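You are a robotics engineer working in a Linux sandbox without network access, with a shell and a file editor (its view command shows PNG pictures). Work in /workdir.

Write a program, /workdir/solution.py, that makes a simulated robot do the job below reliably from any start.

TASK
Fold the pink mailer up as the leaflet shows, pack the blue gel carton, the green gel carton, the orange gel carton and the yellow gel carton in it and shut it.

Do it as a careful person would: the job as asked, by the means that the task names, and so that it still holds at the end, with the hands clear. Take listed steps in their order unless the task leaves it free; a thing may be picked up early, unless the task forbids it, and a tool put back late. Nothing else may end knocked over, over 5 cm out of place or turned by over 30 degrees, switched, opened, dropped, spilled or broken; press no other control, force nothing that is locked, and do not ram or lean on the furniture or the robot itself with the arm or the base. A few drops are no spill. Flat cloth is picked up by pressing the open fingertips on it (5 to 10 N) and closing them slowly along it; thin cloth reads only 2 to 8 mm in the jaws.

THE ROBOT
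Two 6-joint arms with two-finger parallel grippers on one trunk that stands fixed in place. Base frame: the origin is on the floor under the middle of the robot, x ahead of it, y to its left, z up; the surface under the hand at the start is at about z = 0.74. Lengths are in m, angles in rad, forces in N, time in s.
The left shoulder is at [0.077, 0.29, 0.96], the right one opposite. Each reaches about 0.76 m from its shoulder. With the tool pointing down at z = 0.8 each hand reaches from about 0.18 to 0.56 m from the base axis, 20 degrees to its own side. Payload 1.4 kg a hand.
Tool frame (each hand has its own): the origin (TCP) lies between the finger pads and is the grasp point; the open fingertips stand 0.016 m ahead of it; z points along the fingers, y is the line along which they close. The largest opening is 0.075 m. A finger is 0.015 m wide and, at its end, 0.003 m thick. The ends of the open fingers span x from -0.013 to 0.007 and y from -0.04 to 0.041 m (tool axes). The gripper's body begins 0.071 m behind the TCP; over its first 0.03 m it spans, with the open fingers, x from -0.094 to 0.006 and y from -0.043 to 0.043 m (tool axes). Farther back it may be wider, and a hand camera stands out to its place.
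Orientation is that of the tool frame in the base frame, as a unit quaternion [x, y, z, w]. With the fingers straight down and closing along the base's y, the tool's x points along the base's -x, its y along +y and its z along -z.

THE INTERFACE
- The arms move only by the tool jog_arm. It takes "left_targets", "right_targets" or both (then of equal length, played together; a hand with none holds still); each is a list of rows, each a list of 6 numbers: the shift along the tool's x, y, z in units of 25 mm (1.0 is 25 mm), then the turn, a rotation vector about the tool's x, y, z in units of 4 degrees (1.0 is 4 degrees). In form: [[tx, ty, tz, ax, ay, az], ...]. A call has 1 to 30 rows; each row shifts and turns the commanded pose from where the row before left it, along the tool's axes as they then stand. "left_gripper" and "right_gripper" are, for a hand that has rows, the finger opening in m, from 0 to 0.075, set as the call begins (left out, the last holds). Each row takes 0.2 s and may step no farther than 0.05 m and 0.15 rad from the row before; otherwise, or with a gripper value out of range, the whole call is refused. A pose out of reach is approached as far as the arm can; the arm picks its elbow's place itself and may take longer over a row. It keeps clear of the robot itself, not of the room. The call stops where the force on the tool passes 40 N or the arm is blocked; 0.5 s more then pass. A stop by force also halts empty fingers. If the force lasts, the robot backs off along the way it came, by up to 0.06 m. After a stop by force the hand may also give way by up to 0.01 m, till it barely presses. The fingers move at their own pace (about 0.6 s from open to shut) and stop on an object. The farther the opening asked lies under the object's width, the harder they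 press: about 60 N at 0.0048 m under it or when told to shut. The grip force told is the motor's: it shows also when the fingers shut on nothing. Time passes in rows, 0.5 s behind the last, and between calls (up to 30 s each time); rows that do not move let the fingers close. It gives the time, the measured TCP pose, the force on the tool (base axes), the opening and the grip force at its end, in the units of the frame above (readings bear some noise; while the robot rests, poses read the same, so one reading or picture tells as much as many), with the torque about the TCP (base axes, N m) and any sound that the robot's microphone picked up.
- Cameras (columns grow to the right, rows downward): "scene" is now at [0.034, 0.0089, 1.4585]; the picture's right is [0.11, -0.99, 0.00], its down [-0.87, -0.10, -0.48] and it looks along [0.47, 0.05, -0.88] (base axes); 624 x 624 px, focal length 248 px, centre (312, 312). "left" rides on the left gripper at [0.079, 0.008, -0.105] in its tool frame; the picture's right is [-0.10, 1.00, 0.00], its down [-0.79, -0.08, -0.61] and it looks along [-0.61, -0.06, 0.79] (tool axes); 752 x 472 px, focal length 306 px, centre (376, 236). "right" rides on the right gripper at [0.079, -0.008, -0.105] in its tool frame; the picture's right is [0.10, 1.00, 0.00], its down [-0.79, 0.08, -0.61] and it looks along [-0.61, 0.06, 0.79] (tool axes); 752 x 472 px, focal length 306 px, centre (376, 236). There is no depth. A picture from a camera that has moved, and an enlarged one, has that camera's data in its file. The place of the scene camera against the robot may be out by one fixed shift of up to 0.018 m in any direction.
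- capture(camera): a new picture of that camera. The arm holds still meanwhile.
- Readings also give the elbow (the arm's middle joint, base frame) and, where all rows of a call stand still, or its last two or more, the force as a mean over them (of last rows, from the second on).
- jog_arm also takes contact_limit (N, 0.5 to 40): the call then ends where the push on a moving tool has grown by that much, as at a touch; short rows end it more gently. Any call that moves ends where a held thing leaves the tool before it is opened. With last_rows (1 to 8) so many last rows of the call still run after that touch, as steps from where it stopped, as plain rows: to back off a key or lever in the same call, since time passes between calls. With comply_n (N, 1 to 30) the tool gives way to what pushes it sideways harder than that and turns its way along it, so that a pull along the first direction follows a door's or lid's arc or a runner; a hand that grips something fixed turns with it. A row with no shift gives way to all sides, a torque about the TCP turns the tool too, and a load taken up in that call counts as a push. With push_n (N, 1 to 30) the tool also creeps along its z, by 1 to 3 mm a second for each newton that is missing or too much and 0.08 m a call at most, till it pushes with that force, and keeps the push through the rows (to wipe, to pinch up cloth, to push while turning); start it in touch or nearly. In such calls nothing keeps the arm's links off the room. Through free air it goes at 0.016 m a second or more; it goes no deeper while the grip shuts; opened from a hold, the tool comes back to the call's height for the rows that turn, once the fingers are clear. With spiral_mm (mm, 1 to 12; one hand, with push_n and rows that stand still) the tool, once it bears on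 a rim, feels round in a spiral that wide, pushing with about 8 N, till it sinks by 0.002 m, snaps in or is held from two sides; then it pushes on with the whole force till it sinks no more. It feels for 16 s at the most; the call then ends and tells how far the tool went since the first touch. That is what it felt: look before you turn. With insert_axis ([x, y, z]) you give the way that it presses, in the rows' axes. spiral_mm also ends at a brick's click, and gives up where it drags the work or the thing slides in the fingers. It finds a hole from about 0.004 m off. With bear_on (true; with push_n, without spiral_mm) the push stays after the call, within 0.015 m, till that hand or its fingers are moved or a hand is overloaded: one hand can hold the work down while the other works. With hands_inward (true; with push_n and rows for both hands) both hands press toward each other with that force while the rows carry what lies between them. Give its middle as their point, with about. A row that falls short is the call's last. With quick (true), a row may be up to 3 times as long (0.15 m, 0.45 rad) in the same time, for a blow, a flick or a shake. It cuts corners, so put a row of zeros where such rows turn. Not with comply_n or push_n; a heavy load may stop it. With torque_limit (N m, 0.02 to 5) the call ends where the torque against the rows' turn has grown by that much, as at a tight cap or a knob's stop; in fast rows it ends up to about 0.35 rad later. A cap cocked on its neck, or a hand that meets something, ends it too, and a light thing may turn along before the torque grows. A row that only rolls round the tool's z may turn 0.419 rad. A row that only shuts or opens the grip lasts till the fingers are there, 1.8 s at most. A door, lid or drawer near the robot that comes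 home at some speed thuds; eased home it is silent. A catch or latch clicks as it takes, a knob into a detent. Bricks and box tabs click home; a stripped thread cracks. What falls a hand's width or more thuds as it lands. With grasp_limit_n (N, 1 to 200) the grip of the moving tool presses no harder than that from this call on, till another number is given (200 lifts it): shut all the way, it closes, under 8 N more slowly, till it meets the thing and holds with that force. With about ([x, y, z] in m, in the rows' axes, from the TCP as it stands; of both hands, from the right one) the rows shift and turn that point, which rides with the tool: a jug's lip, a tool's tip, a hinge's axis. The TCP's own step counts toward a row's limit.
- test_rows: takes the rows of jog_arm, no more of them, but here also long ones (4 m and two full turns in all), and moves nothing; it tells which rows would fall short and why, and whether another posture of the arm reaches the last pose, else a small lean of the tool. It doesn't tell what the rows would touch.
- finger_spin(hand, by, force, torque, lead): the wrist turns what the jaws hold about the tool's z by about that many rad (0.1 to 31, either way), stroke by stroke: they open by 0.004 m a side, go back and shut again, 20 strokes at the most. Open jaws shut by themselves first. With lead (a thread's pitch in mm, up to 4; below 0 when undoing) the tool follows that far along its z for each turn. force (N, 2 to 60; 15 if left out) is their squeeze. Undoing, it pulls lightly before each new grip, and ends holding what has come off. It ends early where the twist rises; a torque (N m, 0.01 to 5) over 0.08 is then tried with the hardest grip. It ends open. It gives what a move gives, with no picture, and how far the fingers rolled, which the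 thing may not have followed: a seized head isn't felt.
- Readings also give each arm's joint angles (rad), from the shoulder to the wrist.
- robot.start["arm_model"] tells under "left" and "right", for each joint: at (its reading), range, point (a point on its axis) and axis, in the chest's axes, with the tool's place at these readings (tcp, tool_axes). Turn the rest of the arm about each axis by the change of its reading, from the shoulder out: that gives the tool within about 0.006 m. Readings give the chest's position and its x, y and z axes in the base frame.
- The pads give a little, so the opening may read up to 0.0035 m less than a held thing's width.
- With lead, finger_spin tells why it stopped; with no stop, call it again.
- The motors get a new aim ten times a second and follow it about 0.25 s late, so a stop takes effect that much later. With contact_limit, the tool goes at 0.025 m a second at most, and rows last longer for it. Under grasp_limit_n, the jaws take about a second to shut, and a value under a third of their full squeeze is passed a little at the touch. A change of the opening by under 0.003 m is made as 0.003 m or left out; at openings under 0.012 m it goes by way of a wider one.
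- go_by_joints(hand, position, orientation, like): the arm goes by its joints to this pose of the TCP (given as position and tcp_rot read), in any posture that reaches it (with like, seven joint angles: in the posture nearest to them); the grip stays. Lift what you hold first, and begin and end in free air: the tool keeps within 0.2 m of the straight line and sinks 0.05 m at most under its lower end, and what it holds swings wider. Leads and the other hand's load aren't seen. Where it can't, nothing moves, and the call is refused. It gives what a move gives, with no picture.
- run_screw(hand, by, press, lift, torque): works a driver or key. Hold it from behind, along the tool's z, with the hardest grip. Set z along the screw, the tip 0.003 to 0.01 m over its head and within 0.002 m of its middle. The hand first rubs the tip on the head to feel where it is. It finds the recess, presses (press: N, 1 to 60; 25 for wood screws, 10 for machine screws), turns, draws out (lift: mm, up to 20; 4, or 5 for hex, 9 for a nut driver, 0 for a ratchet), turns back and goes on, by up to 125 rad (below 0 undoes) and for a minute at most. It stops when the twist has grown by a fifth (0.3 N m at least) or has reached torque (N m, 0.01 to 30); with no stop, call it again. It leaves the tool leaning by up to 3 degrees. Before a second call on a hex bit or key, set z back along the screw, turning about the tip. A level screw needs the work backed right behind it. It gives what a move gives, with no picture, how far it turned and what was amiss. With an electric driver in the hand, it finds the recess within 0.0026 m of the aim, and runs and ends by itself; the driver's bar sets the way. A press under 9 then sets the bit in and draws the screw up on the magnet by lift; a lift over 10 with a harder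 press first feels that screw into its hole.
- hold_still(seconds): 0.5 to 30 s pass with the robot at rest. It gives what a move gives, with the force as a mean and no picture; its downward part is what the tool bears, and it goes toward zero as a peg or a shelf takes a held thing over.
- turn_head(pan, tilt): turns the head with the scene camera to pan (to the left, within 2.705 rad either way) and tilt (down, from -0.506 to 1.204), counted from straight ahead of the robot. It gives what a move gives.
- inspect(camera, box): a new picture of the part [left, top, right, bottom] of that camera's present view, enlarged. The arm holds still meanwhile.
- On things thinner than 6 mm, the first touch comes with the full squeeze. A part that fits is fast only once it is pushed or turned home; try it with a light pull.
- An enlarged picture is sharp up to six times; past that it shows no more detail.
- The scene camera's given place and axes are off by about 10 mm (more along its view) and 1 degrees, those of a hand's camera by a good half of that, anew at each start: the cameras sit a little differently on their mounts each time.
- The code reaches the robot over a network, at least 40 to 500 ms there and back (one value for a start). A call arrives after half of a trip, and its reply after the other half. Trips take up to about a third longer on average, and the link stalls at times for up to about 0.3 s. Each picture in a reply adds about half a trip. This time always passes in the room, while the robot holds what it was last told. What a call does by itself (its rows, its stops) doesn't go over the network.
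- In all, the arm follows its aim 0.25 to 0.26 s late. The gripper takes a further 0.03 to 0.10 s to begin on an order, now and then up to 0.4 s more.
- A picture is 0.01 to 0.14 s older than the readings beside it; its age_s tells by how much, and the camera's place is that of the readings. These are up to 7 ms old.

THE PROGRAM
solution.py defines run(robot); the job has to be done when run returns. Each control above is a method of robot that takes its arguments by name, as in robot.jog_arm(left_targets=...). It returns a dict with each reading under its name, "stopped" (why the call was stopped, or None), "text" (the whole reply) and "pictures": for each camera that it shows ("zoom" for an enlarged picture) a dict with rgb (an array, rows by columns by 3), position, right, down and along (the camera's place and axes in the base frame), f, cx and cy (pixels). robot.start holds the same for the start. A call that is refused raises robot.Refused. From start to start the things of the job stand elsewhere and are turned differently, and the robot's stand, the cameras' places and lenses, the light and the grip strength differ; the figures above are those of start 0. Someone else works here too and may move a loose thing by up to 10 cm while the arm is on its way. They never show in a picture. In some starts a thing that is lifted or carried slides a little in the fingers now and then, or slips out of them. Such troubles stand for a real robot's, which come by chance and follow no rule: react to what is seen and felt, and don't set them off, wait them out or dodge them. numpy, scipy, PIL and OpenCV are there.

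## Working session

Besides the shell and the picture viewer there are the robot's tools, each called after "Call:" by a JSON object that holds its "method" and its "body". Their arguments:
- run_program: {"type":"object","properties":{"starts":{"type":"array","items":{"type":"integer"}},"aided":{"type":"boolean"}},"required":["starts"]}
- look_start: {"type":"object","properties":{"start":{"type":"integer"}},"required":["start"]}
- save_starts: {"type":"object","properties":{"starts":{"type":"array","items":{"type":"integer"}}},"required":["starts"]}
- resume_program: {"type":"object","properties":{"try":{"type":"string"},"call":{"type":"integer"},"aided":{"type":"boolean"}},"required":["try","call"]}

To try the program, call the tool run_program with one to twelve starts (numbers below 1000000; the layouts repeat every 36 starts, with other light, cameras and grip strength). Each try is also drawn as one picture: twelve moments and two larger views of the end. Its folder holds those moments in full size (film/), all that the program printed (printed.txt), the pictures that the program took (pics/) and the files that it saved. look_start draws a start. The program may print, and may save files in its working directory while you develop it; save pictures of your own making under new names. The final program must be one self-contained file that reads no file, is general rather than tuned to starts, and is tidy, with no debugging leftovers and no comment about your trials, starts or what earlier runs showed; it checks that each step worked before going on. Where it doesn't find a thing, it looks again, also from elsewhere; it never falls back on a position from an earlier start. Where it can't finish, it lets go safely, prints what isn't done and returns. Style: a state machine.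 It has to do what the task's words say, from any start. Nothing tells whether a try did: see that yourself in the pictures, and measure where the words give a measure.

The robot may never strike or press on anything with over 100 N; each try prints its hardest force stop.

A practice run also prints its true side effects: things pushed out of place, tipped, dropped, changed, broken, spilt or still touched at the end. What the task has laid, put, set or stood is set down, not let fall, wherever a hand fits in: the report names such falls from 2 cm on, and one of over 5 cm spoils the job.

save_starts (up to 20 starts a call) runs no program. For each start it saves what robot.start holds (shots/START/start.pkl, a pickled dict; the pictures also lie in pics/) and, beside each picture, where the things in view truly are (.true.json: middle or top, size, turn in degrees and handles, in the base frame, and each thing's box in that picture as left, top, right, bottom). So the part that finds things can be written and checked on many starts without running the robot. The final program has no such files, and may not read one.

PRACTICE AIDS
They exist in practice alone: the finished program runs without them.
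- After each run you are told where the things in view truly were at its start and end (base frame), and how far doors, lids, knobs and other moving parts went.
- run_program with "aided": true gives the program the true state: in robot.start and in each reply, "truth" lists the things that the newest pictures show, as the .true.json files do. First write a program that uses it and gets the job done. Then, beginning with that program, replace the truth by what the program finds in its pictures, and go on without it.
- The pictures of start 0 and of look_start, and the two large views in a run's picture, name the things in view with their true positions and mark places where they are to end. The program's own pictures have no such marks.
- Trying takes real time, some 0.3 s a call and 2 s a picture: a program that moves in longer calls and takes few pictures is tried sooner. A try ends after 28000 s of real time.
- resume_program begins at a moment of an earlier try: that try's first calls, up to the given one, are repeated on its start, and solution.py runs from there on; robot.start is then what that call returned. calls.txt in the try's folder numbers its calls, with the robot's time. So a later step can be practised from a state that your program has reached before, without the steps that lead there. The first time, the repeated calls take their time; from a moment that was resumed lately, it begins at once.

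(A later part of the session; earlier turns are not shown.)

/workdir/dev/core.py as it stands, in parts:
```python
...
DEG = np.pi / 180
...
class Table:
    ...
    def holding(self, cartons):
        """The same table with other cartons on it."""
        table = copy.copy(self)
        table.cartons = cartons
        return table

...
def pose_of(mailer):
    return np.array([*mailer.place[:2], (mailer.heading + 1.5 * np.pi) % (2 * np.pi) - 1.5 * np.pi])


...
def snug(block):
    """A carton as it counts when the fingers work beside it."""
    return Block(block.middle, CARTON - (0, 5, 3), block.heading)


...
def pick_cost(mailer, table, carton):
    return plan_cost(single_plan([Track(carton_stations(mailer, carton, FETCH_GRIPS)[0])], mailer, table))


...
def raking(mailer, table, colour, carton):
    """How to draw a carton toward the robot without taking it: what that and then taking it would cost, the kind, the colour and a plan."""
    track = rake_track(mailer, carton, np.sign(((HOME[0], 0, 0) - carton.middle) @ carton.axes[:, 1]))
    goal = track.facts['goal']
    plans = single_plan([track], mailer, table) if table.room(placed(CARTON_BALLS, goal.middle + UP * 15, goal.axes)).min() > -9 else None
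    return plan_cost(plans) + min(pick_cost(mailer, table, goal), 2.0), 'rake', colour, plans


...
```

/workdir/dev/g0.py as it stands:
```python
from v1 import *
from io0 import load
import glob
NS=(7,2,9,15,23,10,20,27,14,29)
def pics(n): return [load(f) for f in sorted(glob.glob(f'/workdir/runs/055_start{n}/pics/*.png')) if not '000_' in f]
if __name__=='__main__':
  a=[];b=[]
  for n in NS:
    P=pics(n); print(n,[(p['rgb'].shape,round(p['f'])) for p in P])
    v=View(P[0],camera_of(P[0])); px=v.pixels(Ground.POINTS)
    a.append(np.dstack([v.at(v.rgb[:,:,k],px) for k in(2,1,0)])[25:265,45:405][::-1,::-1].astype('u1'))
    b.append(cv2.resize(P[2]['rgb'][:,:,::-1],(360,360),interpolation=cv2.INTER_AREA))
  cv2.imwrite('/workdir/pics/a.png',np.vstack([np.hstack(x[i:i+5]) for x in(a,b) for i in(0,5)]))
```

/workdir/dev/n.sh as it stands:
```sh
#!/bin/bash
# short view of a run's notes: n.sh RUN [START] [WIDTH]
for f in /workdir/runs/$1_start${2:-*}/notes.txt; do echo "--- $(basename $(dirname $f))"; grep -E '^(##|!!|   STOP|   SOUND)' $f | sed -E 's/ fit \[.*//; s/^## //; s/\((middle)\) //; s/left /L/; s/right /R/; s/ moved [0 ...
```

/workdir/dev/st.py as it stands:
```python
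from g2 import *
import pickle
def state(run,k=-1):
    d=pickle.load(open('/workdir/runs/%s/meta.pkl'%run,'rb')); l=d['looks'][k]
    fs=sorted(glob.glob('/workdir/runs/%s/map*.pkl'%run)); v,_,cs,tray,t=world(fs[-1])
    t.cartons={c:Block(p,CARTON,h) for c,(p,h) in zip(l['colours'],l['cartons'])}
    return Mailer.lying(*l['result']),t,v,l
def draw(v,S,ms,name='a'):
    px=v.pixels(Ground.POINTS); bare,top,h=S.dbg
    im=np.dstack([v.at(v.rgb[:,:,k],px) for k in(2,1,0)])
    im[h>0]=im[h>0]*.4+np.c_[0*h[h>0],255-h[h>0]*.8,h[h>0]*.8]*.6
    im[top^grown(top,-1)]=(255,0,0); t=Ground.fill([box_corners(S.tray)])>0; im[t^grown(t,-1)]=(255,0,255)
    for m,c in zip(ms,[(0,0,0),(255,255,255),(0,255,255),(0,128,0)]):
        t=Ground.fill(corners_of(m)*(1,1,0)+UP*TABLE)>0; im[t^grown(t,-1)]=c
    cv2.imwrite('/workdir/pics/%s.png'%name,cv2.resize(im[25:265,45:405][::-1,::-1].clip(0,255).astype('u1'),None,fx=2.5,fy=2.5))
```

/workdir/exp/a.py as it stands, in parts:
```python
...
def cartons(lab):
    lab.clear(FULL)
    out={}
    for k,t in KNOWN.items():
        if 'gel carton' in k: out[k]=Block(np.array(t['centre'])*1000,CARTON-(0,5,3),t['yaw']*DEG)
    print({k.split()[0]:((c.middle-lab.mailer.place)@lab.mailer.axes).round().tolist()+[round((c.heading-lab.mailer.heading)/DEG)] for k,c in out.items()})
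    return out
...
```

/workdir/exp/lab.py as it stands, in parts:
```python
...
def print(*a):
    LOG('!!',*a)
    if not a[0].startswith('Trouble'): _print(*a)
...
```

```bash
cd /workdir && sed -n 445,509p src/37_moves.py; grep -n "def carry" -A60 src/60_hands.py; dev/n.sh 082 55 220 | tail -30
```

```text
CARTON = np.array([85.0, 36.0, 36.0])
CARTON_PLACES = [(68.0, 12 * DEG), (-68.0, -12 * DEG), (23.0, 0.0), (-23.0, 0.0)]
CARTON_GAP, CARTON_DEPTH, CARTON_GRIP, RAKE = 52.0, 16.0, 8.0, 55.0
PACK_GRIPS = np.arange(0, 57, 7) * DEG, [-12.0, 0.0, 12.0, 24.0], np.arange(-10, 11, 5) * DEG, [0.0]
FETCH_GRIPS = np.arange(0, 65, 8) * DEG, [-28.0, -16.0, -3.0, 12.0], np.arange(-24, 25, 8) * DEG, np.arange(-20, 21, 10) * DEG
CARTON_BALLS = np.array([(x, 0, 0, 24) for x in (-26, 0, 26)], float)


def carton_stations(mailer, carton, grips):
    """Ways to take a carton by its sides, with the tool leaning along it, twisted round it and turned aside from it.

    Gives the stations that lift it, the fingertips and the tool in the frame of the carton as it is then held, and that frame.
    """
    end, sign, lean, shift, twist, yaw = combinations([0, np.pi], [1, -1], *grips)
    grip = jaw_axes(np.array([0.0, 1.0, 0.0]), -UP, sign, -lean)
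    spot = np.outer(shift, (1, 0, 0)) + np.outer(CARTON[2] / 2 - CARTON_DEPTH - 6 * abs(np.sin(twist)), UP)
    lying = carton.axes @ about(2, end) @ about(0, twist)
    tips, axes = carton.middle + apply(lying, spot), about(2, yaw) @ lying @ grip
    cost = 4 * twist ** 2 + 2 * yaw ** 2 + ((shift - 12 * np.sin(lean)) / 55) ** 2 + 0.15 * lean ** 2
    ease = np.min([shortfall(joint_room(joints_for(tips - axes @ TIP, axes, side)), WANTED_JOINT_ROOM, LEAST_JOINT_ROOM) for side in SIDES], 0)
    ways = np.argsort(cost + 3 * ease)[:np.isfinite(ease).sum().clip(1, 700)]
    tips, axes = (tips[ways] - mailer.place * (1, 1, 0)) @ mailer.axes, mailer.axes.T @ axes[ways]
    shape, gap = at_origin(mailer.angles), CARTON_GAP + 24 * np.sin(twist.max())
    return [Station(shape, tips - 25 * axes[:, :, 2] + UP * 30, axes, gap, touch=False, cost=cost[ways]), Station(shape, tips, axes, gap),
            Station(shape, tips + UP * 48, axes, CARTON[1], touch=False)], spot[ways], grip[ways], mailer.axes.T @ lying[ways]


def pack_track(mailer, carton, place):
    """The fingers take a carton and set it down in the mailer with its length from front to back."""
    stations, spot, grip, _ = carton_stations(mailer, carton, PACK_GRIPS)
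    shape, (across, tilt) = stations[0].mailer, CARTON_PLACES[place]
    packed = about(1, -tilt) @ about(2, np.pi / 2)
    middle = np.array([across, -3.0, TABLE + BOARD + CARTON[2] / 2 * (np.cos(tilt) + abs(np.sin(tilt)))])
    tips, axes = middle + spot @ packed.T, packed @ grip
    stations += [Station(shape, tips + offset, axes, gap) for offset, gap in (
        ((-np.sin(tilt) * 40, -8, 78), CARTON[1]), ((-np.sin(tilt) * 20, -3, 42), CARTON[1]), ((0, 0, 0), CARTON[1] + 5),
        (UP * 45 - 35 * axes[:, :, 2], CARTON[1] + 5))]
    return Track(stations, spot=spot, grip=grip)


def fetch_track(mailer, carton, goal, end):
    """The fingers take a carton as best they can, and set it down at a handier place, its far end first if they lean much."""
    stations, spot, grip, lying = carton_stations(mailer, carton, FETCH_GRIPS)
    lying = about(2, goal.heading + end - carton.heading) @ lying @ about(1, np.maximum(np.arcsin(grip[:, 0, 2]) - 44 * DEG, 0) / 2)
    middle = (goal.middle - mailer.place * (1, 1, 0)) @ mailer.axes
    tips, axes = middle + apply(lying, spot) + np.outer(abs(lying[:, 2]) @ CARTON - CARTON[2], UP / 2), lying @ grip
    stations += [Station(stations[0].mailer, tips + offset, axes, gap) for offset, gap in (
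        (UP * 45, CARTON[1]), (UP * 20, CARTON[1]), (0, stations[0].gap), (UP * 30 - 25 * axes[:, :, 2], stations[0].gap))]
    return Track(stations, spot=spot, grip=grip, goal=goal)


def rake_track(mailer, carton, way):
    """The slanted fingers reach over a carton and draw it sideways."""
    back = way * carton.axes[:, 1] @ mailer.axes
    along, shape = np.cross(UP, back), at_origin(mailer.angles)
    sign, slope, swing = combinations([1, -1], np.arange(32, 61, 7) * DEG, np.arange(-40, 41, 10) * DEG)
    pointing = -np.outer(np.cos(slope), back) - np.outer(np.sin(slope), UP) + np.outer(np.tan(swing), along)
    axes = tool_axes(pointing, np.outer(sign, along))
    edge = (carton.middle - mailer.place * (1, 1, 0)) @ mailer.axes + (UP - back) * CARTON[2] / 2
    tips = edge + 17 * axes[:, :, 2] - np.outer(6 / np.sin(slope), back)
    offsets = [UP * 45 + 10 * back, UP * 10 - 5 * back, -4 * back, RAKE * back, (RAKE - 8) * back + UP * 45]
    return Track([Station(shape, tips + offset, axes, cost=swing ** 2 + (slope - 60 * DEG) ** 2) for offset in offsets],
                 goal=Block(carton.middle + way * RAKE * carton.axes[:, 1], CARTON, carton.heading))
307:    def carry(self, plan, unmoved):
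308-        """Take a carton, bring it to its place and set it down; or back, should the mailer have been moved meanwhile."""
309-        arm, stations, facts, way = self.arm(plan), plan.track.stations, plan.track.facts, plan.ways[0]
310-        load = np.c_[(CARTON_BALLS[:, :3] - facts['spot'][way]) @ facts['grip'][way] + TIP, CARTON_BALLS[:, 3]]
311-        scene = Scene(self.mailer, self.table, self.body.other(arm).balls(), load)
312-        path = timed(find_path(scene, arm.side, CARTON[1], plan.q[2], plan.q[3], 22.0), scene, arm.side, CARTON[1])
313-        self.slide(arm, plan.q[1:2], 5.0)
314-        self.body.settle(arm)
315-        arm.opening = 0.0
316-        self.stay(arm, 10, grasp_limit_n=CARTON_GRIP)
317-        self.note('grip', arm)  #DBG
318-        self.check_grip(arm)
319-        arm.load = load
320-        self.slide(arm, plan.q[2:3], 6.0)
321-        self.check_grip(arm)
322-        self.body.move(arm, path)
323-        if not unmoved():
324-            self.body.move(arm, path[::-1])
325-            self.slide(arm, plan.q[2:0:-1], 6.0)
326-            raise Trouble('the mailer has been moved')
327-        self.slide(arm, plan.q[4:5], 6.0)
328-        self.body.settle(arm)
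329-        self.note('above', arm)  #DBG
330-        self.check_grip(arm)
331-        self.slide(arm, plan.q[5:6], 4.0)
332-        self.stay(arm, 2)
333-        self.note('down', arm)  #DBG
334-        arm.load, arm.opening = None, arm.gap + stations[5].gap - CARTON[1]
335-        self.stay(arm, 3)
336-        self.slide(arm, plan.q[6:], 6.0)
337-
338-    @staticmethod
339-    def grips(arm):
340-        return CARTON[1] - 6 < arm.gap < CARTON[1] + 5
341-
342-    def check_grip(self, arm):
343-        if not self.grips(arm):
344-            raise Trouble('the carton is not in the fingers')
345-
346-    def let_go(self):
347-        """Set down what a hand holds, take all force off the card and draw the hands back, the last one to work first."""
348-        while self.busy:
349-            arm = self.busy.pop()
350-            load, arm.load, arm.bias, arm.aim = arm.load, None, np.zeros(6), arm.q
351-            self.stay(arm, 3)
352-            if load is not None and self.grips(arm):
353-                tcp, axes = arm.pose
354-                lower = joints_for(tcp - UP * (placed(load, tcp, axes)[:, 2].min() - TABLE - CARTON[2] / 2), axes, arm.side)
355-                if joint_room(lower) > 0:
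356-                    with contextlib.suppress(Trouble):
357-                        self.slide(arm, [lower], 4.0, contact_limit=6)
358-            arm.opening = min(arm.gap + 10, 75.0)
359-            self.stay(arm, 3)
360-            self.draw_back(arm, 40.0)
361-
362-    def clear(self):
363-        """Take both hands away from the mailer, beginning with the one that came last."""
364-        for arm in self.busy[::-1] + list(self.body.arms):
365-            self.park(arm)
366-        self.busy = []
   SOUND click, click
c900 roll side (left) LR 0.2 -> F=89 B=91 Lo=90 Lt=81 Li=99 | (394,81,11) pos [12.  8.]
c935 fold tuck RL 0.0 -> lid=-16 tuck=71 | (394,81,11) pos [12.  8.]
c982 fold wing (Rwing) RL 0.0 -> tuck=69 Rw=92 | (395,81,11) pos [12.  8.]
c1027 fold wing (Lwing) LR 0.0 -> Lw=92 | (395,81,11) pos [12.  8.]
!! Trouble in pack: the carton is not in the fingers
   STOP stopped in row 3 (Lhand): the held thing left the tool; the commanded pose is now the measured one
c1049 fetch yellow L 0.1 ->  | (395,81,11) pos [12.  8.]
c1089 fetch green R 0.2 ->  | (395,81,11) pos [12.  8.]
c1121 pack green L 0.0 ->  | (395,81,11) pos [12.  8.]
c1152 fetch blue R 0.2 ->  | (395,81,11) pos [12.  8.]
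c1182 pack blue L 0.0 ->  | (395,81,11) pos [12.  8.]
!! Trouble in pack: no carton can be reached
c1182 (look) ->  | (395,81,11) pos [12.  8.]
!! Trouble in pack: no carton can be reached
c1182 (look) ->  | (395,81,11) pos [12.  8.]
!! Trouble in pack: no carton can be reached
c1182 (look) ->  | (395,81,11) pos [12.  8.]
!! Trouble in pack: no carton can be reached
c1182 (look) ->  | (395,81,11) pos [12.  8.]
!! Trouble in pack: no carton can be reached
c1182 (look) ->  | (395,81,11) pos [12.  8.]
!! Trouble in pack: no carton can be reached
c1182 (look) ->  | (395,81,11) pos [12.  8.]
!! Trouble in pack: no carton can be reached
c1182 (look) ->  | (395,81,11) pos [12.  8.]
!! Trouble in pack: no carton can be reached
c1182 (look) ->  | (395,81,11) pos [12.  8.]
!! Trouble in pack: no carton can be reached
!! Not done: stopped in pack; the mailer is not shut; cartons not packed: orange, yellow.
```

```bash
cd /workdir && ls runs/082_start55 runs/082_start55/pics | head -80; cat dev/g2.py
```

```text
runs/082_start55:
calls.txt
film
film.png
look1027_0.png
look1027_1.png
look1049_0.png
look1049_1.png
look1089_0.png
look1089_1.png
look1121_0.png
look1121_1.png
look1152_0.png
look1152_1.png
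look1182_0.png
look1182_1.png
look131_0.png
look131_1.png
look211_0.png
look211_1.png
look234_0.png
look234_1.png
look267_0.png
look267_1.png
look289_0.png
look289_1.png
look310_0.png
look310_1.png
look333_0.png
look333_1.png
look353_0.png
look353_1.png
look372_0.png
look372_1.png
look392_0.png
look392_1.png
look415_0.png
look415_1.png
look436_0.png
look436_1.png
look459_0.png
look459_1.png
look502_0.png
look502_1.png
look545_0.png
look545_1.png
look592_0.png
look592_1.png
look638_0.png
look638_1.png
look687_0.png
look687_1.png
look706_0.png
look706_1.png
look771_0.png
look771_1.png
look820_0.png
look820_1.png
look839_0.png
look839_1.png
look900_0.png
look900_1.png
look935_0.png
look935_1.png
look94_0.png
look94_1.png
look982_0.png
look982_1.png
map1.pkl
map1.png
map2.pkl
map2.png
map3.pkl
map3.png
meta.pkl
notes.txt
pics
printed.txt
solution.py

from g0 import *
PARK=np.vstack([arm_balls(PARKED*(s,1,1,1,1,1),s,75) for s in(1,-1)])+(0,0,0,10)
import glob,pickle,os
def world(n,verbose=False):
    fs=sorted(f for k in range(n,400,36) for f in glob.glob('/workdir/runs/*_start%d/map2.pkl'%k)) if isinstance(n,int) else [n]
    if fs:
        d=pickle.load(open(fs[-1],'rb')); p={**d['pic'],'rgb':cv2.imread(os.path.dirname(fs[-1])+'/'+d['pic']['rgb'])[...,::-1]}
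        v=View(p,d['camera'],d['hidden']); v.rgb=p['rgb']; m=Mailer.lying(*d['mailer']); S=Table(); S.cartons={c:Block(a,CARTON,h) for c,(a,h) in d['cartons'].items()}
        cs=list(S.cartons.values()); S.tray=tray_under(cs); S.survey(v,d['wood'],m); return v,m,cs,S.tray,S
    T=things(n); t=T['pink mailer']
    if n in NS: P=pics(n); v=View(P[0],camera_of(P[0]),PARK); z=View(P[1],camera_of(P[1]),PARK); z2=View(P[2],camera_of(P[2]),PARK)
    else: z=z2=v=startview(n)[0]
    m=Mailer.lying(t['centre'][0]*1000,t['centre'][1]*1000,t['yaw']*DEG)
    _,z,_,c=fit_camera(m,z,(20,DEG),(30,20,12,8,5,3,3) if n in NS else (12,8,5,3,3)); v=v.seen_from(z.place,z.axes); z2=z2.seen_from(z.place,z.axes)
    wood=wood_colour([v],m); out=''; cs=[]
    for col in COLOURS:
        tt=T.get(col+' gel carton')
        if not tt: continue
        cs.append(Block(np.array(tt['centre'])*1000,CARTON,tt['yaw']*DEG))
        for vv in (v,z2) if verbose else ():
            r=find_carton(vv,wood,col,TABLE+8,m)
            out+=' none' if not r else ' (%.0f,%.0f,%.0f°;%.1f)'%(*(r[0].middle-cs[-1].middle)[:2],(r[0].heading/DEG-tt['yaw']+90)%180-90,r[1])
    if verbose: print(n,wood.round(2).tolist(),out)
    S=Table(); S.tray=tray=tray_under(cs); S.cartons=dict(zip(COLOURS,cs)); S.survey(v,wood,m); return v,m,cs,tray,S
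if __name__=='__main__':
  ims=[]
  for n in NS:
    v,m,cs,tray,S=world(n); px=v.pixels(Ground.POINTS); bare,top,h=S.dbg
    im=np.dstack([v.at(v.rgb[:,:,k],px) for k in(2,1,0)])
    im[h>0]=im[h>0]*.4+np.c_[0*h[h>0],255-h[h>0]*.8,h[h>0]*.8]*.6
    im[top^grown(top,-1)]=(255,0,0); im[bare^grown(bare,-1)]=(255,255,0); t=Ground.fill([box_corners(tray)])>0; im[t^grown(t,-1)]=(255,0,255)
    ims.append(im[25:265,45:405][::-1,::-1].clip(0,255).astype('u1'))
  cv2.imwrite('/workdir/pics/a.png',np.vstack([np.hstack(ims[i:i+5]) for i in(0,5)]))
```

View /workdir/runs/082_start55/film.png

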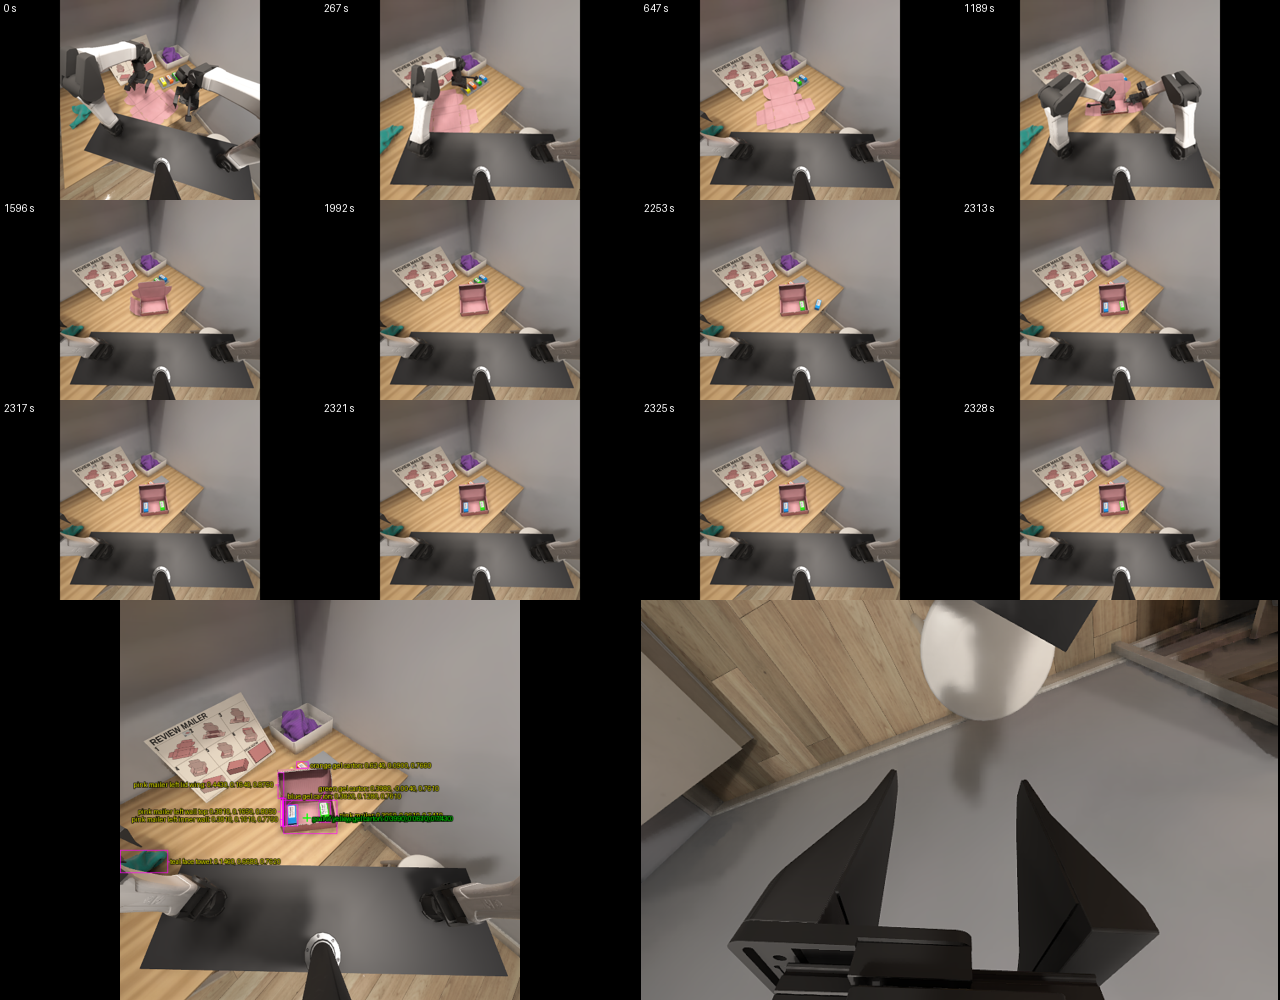

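```bash
cd /workdir && grep -nE "carton|grip |above|down " runs/082_start55/notes.txt | cut -c1-260 | tail -40; cat > dev/c55.py <<'E'
from st import *
import time
m,S,v,l=state('082_start55')
print(pose_of(m),{c:(b.middle.round(),round(b.heading/DEG)) for c,b in S.cartons.items()}, S.tray.middle, S.tray.heading/DEG)
for c,b in S.cartons.items():
    t0=time.time()
    bes=S.holding({o:snug(x) for o,x in S.cartons.items() if o!=c})
    print(c,'pick',pick_cost(m,bes,b),'alone',pick_cost(m,S.holding({}),b),'rake',raking(m,bes,c,b)[0],'rake alone',raking(m,S.holding({}),c,b)[0],time.time()-t0)
E
cd dev && OMP_NUM_THREADS=1 python3 c55.py
```

```text
5:   cartons [[2.0, 39.0], [-1.0, 37.0], [-3.0, 33.0], [1.0, 32.0]]
28:   cartons [[1.0, 38.0], [-1.0, 36.0], [-3.0, 32.0], [-6.0, 29.0]]
337:   carton [571.3 171.3 766. ] hand [ 4.  -3.7] -0 true [-16.5  -8.4] -4
339: grip    l c1042 gap 41.9 lag -2 5 8 rot 1 0 1 F 0 0 -2 W 3 2 | lid=-14 tuck=65 | mv 6 -13 -3 
340:!! Trouble in pack: the carton is not in the fingers
345:   carton [571.3 171.3 766. ] hand [  8.6 -21.1] 7 true [-12.3 -24.5] 4
348:   carton [670.   73.5 766. ] hand [2.3 3.5] 3 true [-24.2  -9.2] -4
350: grip    r c1071 gap 39.0 lag -2 0 2 rot 0 0 0 F -0 0 -0 W 1 2 | tuck=65 Rt=80 Lw=91 | mv 6 -13 -3 
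352: above   r c1081 gap 38.2 lag 3 1 -2 rot -0 -0 -0 F 0 -1 1 W 1 4 |  | mv 6 -13 -3 
353: down    r c1083 gap 36.4 lag 2 -0 -4 rot -1 0 -0 F -0 1 -1 W 1 3 |  | mv 6 -13 -3 
357:   carton [385.3 277.2 758. ] hand [-1.5  1.2] -1 true [-3.9 -7.2] -3
359: grip    l c1104 gap 35.4 lag 3 -0 0 rot -0 -1 0 F 0 -0 1 W 2 3 | LFE=90 | mv 6 -13 -3 
361: above   l c1114 gap 35.4 lag 0 -0 0 rot -0 -0 0 F -0 -1 2 W 4 2 | Rt=80 Rw=91 | mv 6 -13 -3 
362: down    l c1116 gap 35.4 lag -1 -3 1 rot -0 0 0 F 2 2 -4 W 4 2 |  | mv 6 -13 -3 
366:   carton [719.  25. 766.] hand [ 1.  -3.9] -2 true [-28.2  -7.5] -4
368: grip    r c1137 gap 38.0 lag 4 1 -0 rot -0 0 -1 F 0 -0 0 W 1 3 | lid=-14 Rt=80 Rw=91 | mv 6 -13 -3 
370: above   r c1146 gap 37.7 lag -0 -0 0 rot -0 0 -0 F -0 0 0 W 1 4 |  | mv 6 -13 -3 
371: down    r c1148 gap 37.7 lag 3 -3 -4 rot -1 0 -0 F -0 -0 1 W 1 2 |  | mv 6 -13 -3 
375:   carton [ 428.2 -116.9  758. ] hand [-2.7  2.7] 1 true [18.6 15.9] -3
377: grip    l c1167 gap 35.6 lag 3 -0 2 rot -0 -0 -1 F -0 -1 2 W 0 1 | B=89 lid=-14 Rt=80 Rw=91 | mv 6 -13 -3 
379: above   l c1175 gap 35.6 lag 1 2 1 rot 1 -0 0 F -0 1 -1 W 2 1 |  | mv 6 -13 -3 
380: down    l c1177 gap 35.6 lag -0 -1 -1 rot -1 0 -0 F -0 2 -4 W 1 1 |  | mv 6 -13 -3 
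382:!! Trouble in pack: no carton can be reached
384:!! Trouble in pack: no carton can be reached
386:!! Trouble in pack: no carton can be reached
388:!! Trouble in pack: no carton can be reached
390:!! Trouble in pack: no carton can be reached
392:!! Trouble in pack: no carton can be reached
394:!! Trouble in pack: no carton can be reached
396:!! Trouble in pack: no carton can be reached
398:!! Trouble in pack: no carton can be reached
399:!! Not done: stopped in pack; the mailer is not shut; cartons not packed: orange, yellow.
[395.   81.   -1.4] {'orange': (array([621., 122., 766.], dtype=float32), 47), 'yellow': (array([592., 162., 766.], dtype=float32), 50)} [645.2  98.1 744. ] 135.26945
orange pick inf alone 0.29536055588456295 rake inf rake alone inf 0.12773776054382324
yellow pick inf alone 0.07021851122892475 rake inf rake alone 0.6849116503825632 0.10224461555480957
```

```bash
cd /workdir && dev/n.sh 082 59 200 | tail -16; grep -n "close" runs/082_start59/notes.txt | head; tail -32 runs/082_start59/notes.txt | cut -c1-220
```

```text
c888 fold tuck RL 0.0 -> lid=-19 tuck=72 | (401,81,10)
c934 fold wing (Rwing) RL 0.0 -> Rw=90 | (401,81,10)
c979 fold wing (Lwing) LR 0.1 -> Lw=92 | (402,81,10)
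c1008 pack yellow R 0.0 ->  | (402,82,10)
   STOP stopped in row 9 (Rhand): the held thing Lthe tool; the commanded pose is now the measured one
!! Trouble in pack: the arm was stopped: stopped in row 9 (Rhand): the held thing Lthe tool; the commanded pose is now the measured one
c1028 pack orange R 0.0 ->  | (402,82,10)
c1060 pack orange R 0.0 ->  | (402,82,10)
c1082 drag to [380. 100.   0.] L 0.0 -> tuck=66 | (382,99,-0)
c1109 pack green R 0.0 ->  | (382,99,-0)
c1141 pack blue R 0.2 ->  | (382,99,-1)
c1179 close R 0.0 -> lid=84 tuck=91 | (415,82,10) moved 38
c1202 shut L 0.0 -> lid=61 tuck=89 Lw=84 | (415,81,10) ERR Lw=-8
c1226 close L 0.0 -> lid=90 tuck=90 | (442,90,7) moved 29
c1229 (look) ->  | (442,90,7)
!! Done: the mailer is folded, packed and shut.
370:== close (middle) R 0.0 t2339
387:## c1179 close (middle) R 0.0 -> lid=84 tuck=91 | (415,82,10) moved 38 d0.05
396:== close (middle) L 0.0 t2461
407:## c1226 close (middle) L 0.0 -> lid=90 tuck=90 | (442,90,7) moved 29 d0.06
 at 7    r c1163 gap 43.6 lag 13 -15 -48 rot -5 -4 0 F 1 1 -1 W 1 5 | lid=69 tuck=74 RFE=90 | mv -2 25 5 
 at 8    r c1165 gap 43.5 lag 2 7 1 rot 1 -0 -1 F -1 2 -2 W 1 3 | lid=61 tuck=77 | mv -8 31 5 
 at 9    r c1166 gap 43.7 lag -3 2 5 rot 1 2 0 F -0 -0 1 W 0 7 | lid=64 | mv -8 31 5 
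 at 10   r c1167 gap 43.6 lag -5 10 6 rot 3 1 -0 F -0 2 -4 W 1 4 | lid=70 tuck=76 | mv -8 33 5 
 at 11   r c1170 gap 60.9 lag 3 -10 -4 rot -2 -1 0 F 0 -2 -1 W 1 10 | lid=80 tuck=70 | mv 0 12 -1 
 at 12   r c1171 gap 60.8 lag 1 -7 0 rot -1 -0 1 F 0 0 -2 W 1 8 | lid=85 tuck=61 | mv 0 12 -1 
 at 13   r c1172 gap 60.7 lag 2 -5 8 rot -0 -1 -0 F -1 3 -10 W 1 10 | lid=86 tuck=56 | mv 0 12 -1 
 held    r c1173 gap 60.7 lag 2 -6 7 rot -0 -1 -0 F -1 3 -10 W 0 9 | tuck=53 | mv 0 12 -1 
 at 14   r c1174 gap 60.8 lag -3 6 8 rot 2 1 -0 F -1 1 -0 W 1 3 | lid=85 tuck=56 | mv 0 13 -1 
## c1179 close (middle) R 0.0 -> lid=84 tuck=91 | (415,82,10) moved 38 d0.05
== shut (middle) L 0.0 t2410
   tip [  0. -49.  75.] z [  0.   0. -10.] x [-10.  -0.  -0.]
   check 153 2
 at 4    l c1189 gap 0.0 lag 0 -2 2 rot -0 0 0 F -0 1 -9 W 9 1 | F=91 lid=86 tuck=57 RFE=90 Rw=89 | mv -1 2 2 
 at 6    l c1190 gap 0.0 lag 0 -2 8 rot -0 -0 0 F -0 2 -17 W 17 1 | tuck=46 | mv -1 2 2 
 held    l c1196 gap 0.0 lag -1 -1 6 rot 0 0 0 F 0 3 -26 W 28 1 | lid=88 tuck=31 | mv -1 2 2 
 at 9    l c1197 gap 0.0 lag -0 0 -3 rot 1 0 0 F 1 2 -6 W 11 1 | tuck=33 | mv -1 2 2 
## c1202 shut (middle) L 0.0 -> lid=61 tuck=89 Lw=84 | (415,81,10) moved 1 d0.06 ERR Lw=-8
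== close (middle) L 0.0 t2461
   tip [ -0.  -37.7 108.4] z [ 0.   3.6 -9.3] x [-10.   0.  -0.]
   check 89 1
 at 2    l c1212 gap 56.0 lag -1 -4 -0 rot -1 0 -0 F 0 2 -2 W 6 1 | F=91 tuck=77 RFE=90 Lw=91 | mv -3 8 0 
 at 3    l c1213 gap 56.0 lag 4 4 0 rot 0 -1 0 F -0 2 -1 W 2 1 | lid=68 tuck=79 | mv -1 18 3 
 at 4    l c1214 gap 56.0 lag 2 10 5 rot 2 -0 0 F -0 3 -3 W 3 1 | lid=70 | mv -2 28 2 
 at 5    l c1215 gap 41.4 lag 2 6 -4 rot 1 -1 0 F -0 1 -3 W 4 1 | lid=78 tuck=73 | mv -2 29 2 
 at 6    l c1218 gap 59.8 lag -4 -2 2 rot 0 1 0 F 1 -3 -4 W 4 1 | lid=86 tuck=59 | mv -2 28 2 
 at 7    l c1219 gap 62.9 lag -4 -2 10 rot 0 1 0 F 1 1 -12 W 12 1 | lid=87 tuck=47 | mv -2 28 2 
 held    l c1220 gap 63.0 lag -4 -2 10 rot 0 1 0 F 1 1 -12 W 11 0 | tuck=43 | mv -2 28 2 
 at 8    l c1221 gap 62.8 lag -3 -1 7 rot 0 1 0 F 2 0 -4 W 5 1 |  | mv -2 28 2 
## c1226 close (middle) L 0.0 -> lid=90 tuck=90 | (442,90,7) moved 29 d0.06
## c1229 (look) ->  | (442,90,7) moved 0 d0.08
!! Done: the mailer is folded, packed and shut.
```

```bash
cd /workdir && cat src/60_hands.py | sed -n 1,306p
```

```text
# ---------------------------------------------------------------- carrying out the tracks

PARKED = np.array([1.2, -0.1, 1.9, 1.3, 0.0, 0.0])


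class Hands:
    """Takes the arms along their plans."""

    def __init__(self, body):
        self.body, self.table, self.busy = body, Table(), []
        self.mailer, self.tipped, self.holder = None, False, None

    @property
    def shape(self):
        return self.mailer.tipped() if self.tipped else self.mailer

    def arm(self, plan):
        return self.body.arms[plan.side < 0]

    def go(self, arm, q, room=32.0):
        scene = Scene(self.shape, self.table, self.body.other(arm).balls())
        self.body.move(arm, timed(find_path(scene, arm.side, arm.opening, arm.aim, q, room), scene, arm.side, arm.opening))

    def park(self, arm):
        parked = PARKED * (arm.side, 1, 1, 1, 1, 1)
        if abs(arm.aim - parked).max() > 0.05:
            self.go(arm, parked)
            self.body.anchor(arm, arm.command)

    def slide(self, arm, corners, step=8.0, **options):
        """Take the fingertips along straight lines from where they are through some postures."""
        self.body.move(arm, straight([arm.aim, *corners], arm.side, step)[0], **options)

    def stay(self, arm, rows, force=None, spot=TIP, **options):
        self.body.move(arm, [arm.aim] * rows, force, spot, **options)

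    def draw_back(self, arm, distance):
        tcp, axes = tool_pose(arm.aim, arm.side)
        q = joints_for(tcp - distance * axes[:, 2], axes, arm.side)
        q = [q for q in (q, joints_for(tcp + distance * UP, axes, arm.side)) if joint_room(q) > 0]
        self.slide(arm, q[:1] or [arm.aim - (0, distance / 400, 0, 0, 0, 0)])

    def approach(self, plan):
        """Bring an arm to the first station of its plan."""
        arm = self.arm(plan)
        if arm not in self.busy:
            self.busy.append(arm)
            arm.opening = plan.track.stations[0].gap
            self.go(arm, plan.q[0])
        return arm

    def reach(self, plan):
        """Bring an arm to the second station of its plan."""
        arm = self.approach(plan)
        self.slide(arm, plan.q[1:2], grasp_limit_n=200)
        self.body.settle(arm)
        return arm

    def pry(self, plan, share):
        """Lift a flat panel by its edge, with some share of the usual squeeze, till it stays off the table."""
        arm, body, facts = self.reach(plan), self.body, plan.track.facts
        panel, width, inner = PANELS[facts['name']], facts['width'], facts['inner'][plan.ways[0]]
        tcp, axes = tool_pose(plan.q[2], arm.side)
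        rolls = np.arange(0, facts['top'] + BOARD / width, 1.5 * DEG)
        path = arm.posture(tcp + axes @ (TIP + inner),
                           turn(np.multiply.outer(rolls, self.mailer.way(panel.parent, panel.axis))) @ axes, TIP + inner)
        presses = np.outer(pry_press(facts['squeeze'], rolls), -UP)
        press = presses[0]
        body.move(arm, [plan.q[2]] * 3, press / 4, TIP - 0.3 * inner)
        arm.opening = width - 1
        self.stay(arm, 2, press / 4, TIP - 0.3 * inner)
        self.stay(arm, 4, np.outer([0.4, 0.7, 1, 1], press), TIP + 0.2 * inner)
        arm.opening = width - 16
        self.stay(arm, 4, press, TIP + 0.2 * inner, grasp_limit_n=share * facts['squeeze'])
        self.stay(arm, 3, press, TIP + np.outer([0.5, 0.8, 1], inner))
        self.note('shut', arm)  #DBG
        for part in np.array_split(np.arange(len(path)), 3):
            if arm.gap > arm.opening + 0.8:
                body.move(arm, path[part], presses[part], TIP + inner)
                press = presses[part[-1]]
                self.note('roll', arm)  #DBG
        if arm.gap > arm.opening + 0.8:
            body.wait(6)
        self.stay(arm, 5, np.outer([0.8, 0.6, 0.4, 0.2, 0.1], press), TIP + inner)
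        arm.opening = min(arm.gap + 6, 75.0)
        self.stay(arm, 2)
        self.draw_back(arm, 35.0)
        self.note('off', arm)  #DBG

    def pushes(self, plan, first, last, step=4.0):
        """Postures, forces and their spots for the rows from one station of a plan to another."""
        stations, ways = plan.track.stations[first:last + 1], plan.ways[first:last + 1]
        path, progress = straight(plan.q[np.r_[first:last + 1, last]], plan.side, step, step * 0.6 * DEG)
        forces = [np.zeros(3) if station.force is None else self.mailer.axes @ station.force for station in stations]
        return path, between(forces, progress), between([s.spot[way] for s, way in zip(stations, ways)], progress)

    def follow(self, plan, first, last, **options):
        self.body.move(self.arm(plan), *self.pushes(plan, first, last), **options)
        self.note('at %d' % last, self.arm(plan))  #DBG

    def steer(self, plan, first, last, rows=5):
        """Follow stations in short moves, and after each make up for what the card has pushed the arm aside."""
        arm, (path, forces, spots) = self.arm(plan), self.pushes(plan, first, last)
        start, end = (plan.track.stations[k].gap for k in (first, last))
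        count = min(len(path), max(1 + len(path) // (rows + 1), int(abs(end - start) / 5)))
        for part in np.array_split(np.arange(len(path)), count):
            gap = start + (end - start) * (part.mean() + 1) / len(path)
            arm.opening = 0.0 if gap < 6 else max(gap, 12.5)
            self.body.move(arm, path[part], forces[part], spots[part])
            arm.correct()
        self.note('at %d' % last, arm)  #DBG

    def relax(self, arm):
        for share in (0.5, 0.0):
            arm.bias = share * arm.bias
            self.stay(arm, 1)

    def pinch(self, arm, q, force=200):
        """Shut the fingers on a panel while going to a posture."""
        arm.opening = 0.0
        self.body.move(arm, np.r_[np.linspace(arm.aim, q, 4)[1:], [q] * 3], grasp_limit_n=force)
        self.note('pinch', arm)  #DBG
        if not 0.3 * BOARD < arm.gap < 3 * BOARD:
            raise Trouble('the fingers missed the card')

    def overfold(self, plan, force=200):
        """Pinch a wall and fold it far over, wait till its crease has given, bring it back and let go."""
        arm, top = self.reach(plan), len(plan.q) - 6
        self.pinch(arm, plan.q[2], force)
        for k in range(2, top, 2):
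            self.follow(plan, k, min(k + 2, top))
        self.body.wait(9)
        self.note('held', arm, True)  #DBG
        self.follow(plan, top, top + 4)
        arm.opening = plan.track.stations[-1].gap
        self.stay(arm, 2)
        self.slide(arm, plan.q[-1:])
        self.note('off', arm)  #DBG

    def bear_down(self, plan, k):
        """Go to a station and build up its force; gives that force and its spot."""
        arm, station = self.arm(plan), plan.track.stations[k]
        arm.opening = station.gap
        self.slide(arm, plan.q[k:k + 1], 4.0)
        self.note('touch', arm)  #DBG
        self.stay(arm, 6, np.outer([0.15, 0.3, 0.5, 0.75, 1, 1], station.force), station.spot[plan.ways[k]])
        self.note('hold', arm)  #DBG
        return station.force, station.spot[plan.ways[k]]

    def hold(self, plan):
        """Press the mailer down, and follow the stations that are left with the same force."""
        arm, stations = self.reach(plan), plan.track.stations
        force, spot = self.bear_down(plan, 2)
        self.holder, self.tipped = plan, False
        for k in range(3, len(stations) - 1):
            force = force + np.clip(0.2 * arm.lag * (1, 1, 0), -1, 1)
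            arm.opening = stations[k].gap
            self.body.move(arm, plan.q[k], force, spot)
            self.note('cinch', arm)  #DBG

    def unhold(self, plan):
        arm, station = self.arm(plan), plan.track.stations[2]
        self.stay(arm, 5, np.outer([0.75, 0.5, 0.3, 0.15, 0], station.force), station.spot[plan.ways[2]])
        self.slide(arm, plan.q[-1:])

    def hold_anew(self):
        """Let the walls spring back from under the holding hand, since one that leans inward jams the side wall."""
        self.unhold(self.holder)
        self.bear_down(self.holder, len(self.holder.q) * 5 // 8)

    def press(self, plan):
        self.hold(plan)
        self.unhold(plan)

    def work(self, action, plan, holder=None):
        """Carry out a plan, with the other hand holding the mailer if there is a plan for that."""
        if holder:
            self.hold(holder)
        self.mailer = self.mailer.folded(plan.track.stations[0].mailer.angles)
        action(plan)
        self.mailer = self.mailer.folded(plan.track.stations[-1].mailer.angles)
        if holder:
            self.unhold(holder)

    def stroke(self, plan):
        """Push a panel far over with the fingertips and wait till its crease has given."""
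        arm, top = self.reach(plan), len(plan.q) - 5
        for k in range(1, top, 3):
            self.steer(plan, k, min(k + 3, top))
            if np.linalg.norm(arm.lag) > 13:
                raise Trouble('the panel does not give way')
        for _ in range(3):
            self.body.wait(2)
            arm.correct()
            self.stay(arm, 1, *[part[-1] for part in self.pushes(plan, top, top)[1:]])
        self.note('held', arm, True)  #DBG
        self.steer(plan, top, top + 3)
        self.relax(arm)
        self.slide(arm, plan.q[-1:])

    def roll(self, plan):
        """Roll a side flap over the ears, squeeze the double wall flat and work it down till its tabs have clicked."""
        arm, stations = self.reach(plan), plan.track.stations
        for k in range(1, len(stations) - 5):
            self.steer(plan, k, k + 1)
            if np.linalg.norm(arm.lag) > 18:
                raise Trouble('the side wall is stuck')
        self.relax(arm)
        for again, squeeze in enumerate((9, 12, 7, 14, 10)):
            if again and not self.clicked():
                self.hold_anew()
            if not self.clicked():
                self.seat(plan, squeeze)
        arm.opening = stations[-1].gap
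        self.stay(arm, 2, grasp_limit_n=200)
        self.slide(arm, plan.q[-2:])

    def clicked(self):
        return self.body.heard.count('click') >= 2

    def squeeze(self, arm, q):
        """Take the open jaws to a posture round a double wall and shut them hard."""
        arm.opening = max(arm.gap + 4, 16.0)
        self.stay(arm, 1, grasp_limit_n=200)
        self.slide(arm, [q])
        self.body.settle(arm, 1.5)
        arm.opening = 0.0
        self.stay(arm, 4)
        self.note('squeezed', arm)  #DBG

    def seat(self, plan, squeeze):
        """Stroke a double wall downward with a light grip.

        Squeezed flat, the tabs stand on the outer lips of their slots. So the tool is canted till the jaws gape a little,
        which lets the foot of the inner wall come away from the ears.
        """
        arm, (deep, top, bottom) = self.arm(plan), plan.q[-5:-2]
        for _ in range(2):
            if arm.gap > 3 * BOARD + 2.5:
                self.squeeze(arm, deep)
        self.squeeze(arm, top)
        flat, lever, press = arm.gap, plan.track.stations[-3].spot[plan.ways[-3]] - TIP, 0.8 * squeeze
        cant, floor = 0.8, tool_pose(bottom, arm.side)[0][2]
        self.stay(arm, 3, grasp_limit_n=squeeze)
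        for q in np.linspace(top, bottom, 13)[1:]:
            if self.clicked() or arm.pose[0][2] < floor:
                break
            self.body.move(arm, [q] * 2, -UP * press, TIP + lever * cant * 1.3 * squeeze / press)
            self.note('seat %.1f %.0f' % (cant, press), arm)  #DBG
            cant = np.clip(cant + 0.25 * (arm.gap < flat + 1.6) - 0.2 * (arm.gap > flat + 2.5), 0, 2.2)
            press = np.clip(press - np.clip(0.8 * arm.lag[2], -3, 3), 4, 24)
        self.stay(arm, 1)

    def close(self, plan, most_sag):
        """Bring the lid down with its tuck flap bent in, and press it home. The hand sags if the flap isn't under its finger."""
        arm, home = self.reach(plan), len(plan.q) - 3
        for k in range(2, home + 1):
            self.steer(plan, k - 1, k)
            if k == plan.track.facts['bent'] and arm.lag[2] > most_sag:
                raise Trouble('the finger has slid off the tuck flap')
        self.body.wait(10)
        self.note('held', arm, True)  #DBG
        self.steer(plan, home, home + 1)
        self.relax(arm)
        self.slide(arm, plan.q[-1:])

    def drag(self, plans, end):
        """Slide the mailer by its front wall or by pressing on it; the end is where it then lies."""
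        arms = [self.reach(plan) for plan in plans]
        if plans[0].track.stations[2].force is None:
            self.pinch(arms[0], plans[0].q[2])
            self.slide(arms[0], plans[0].q[3:-2], 6.0)
            self.body.settle(arms[0])
        else:
            self.tow(dict(zip(arms, plans)))
        self.mailer = end
        for arm, plan in zip(arms, plans):
            arm.opening = plan.track.stations[-1].gap
            self.stay(arm, 2)
            self.note('dragged', arm)  #DBG
            self.slide(arm, plan.q[-1:])

    def tow(self, plans):
        """Press on the card with one hand or both, and draw it along till it is there or sticks."""
        pushes = {arm: plan.track.stations[2].force for arm, plan in plans.items()}
        for arm, plan in plans.items():
            self.slide(arm, plan.q[2:3], 4.0)
            self.stay(arm, 3, np.outer([0.4, 0.8, 1], pushes[arm]))
        progress = max((straight(plan.q[2:-2], plan.side, 6.0)[1] for plan in plans.values()), key=len)
        for part in np.array_split(progress, 1 + len(progress) // 7) + [progress[-1:]] * 6:
            self.body.send({arm: arm.commands(between(plan.q[2:-2], part), pushes[arm]) for arm, plan in plans.items()})
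            pushes = {arm: np.r_[np.clip(push + 0.15 * arm.lag, -5, 5)[:2], push[2]] for arm, push in pushes.items()}
            behind = max(np.linalg.norm(arm.lag[:2]) for arm in plans)
            if behind > 32 or behind < 2.5 and part[-1] == progress[-1]:
                break
        for arm, push in pushes.items():
            self.note('pushed', arm)  #DBG
            self.stay(arm, 3, np.outer([0.6, 0.3, 0], push))

    def rake(self, plan):
        """Draw a carton sideways."""
        arm = self.reach(plan)
        self.slide(arm, plan.q[2:4], 3.0)
        self.body.settle(arm)
        self.slide(arm, plan.q[4:], 6.0)
```

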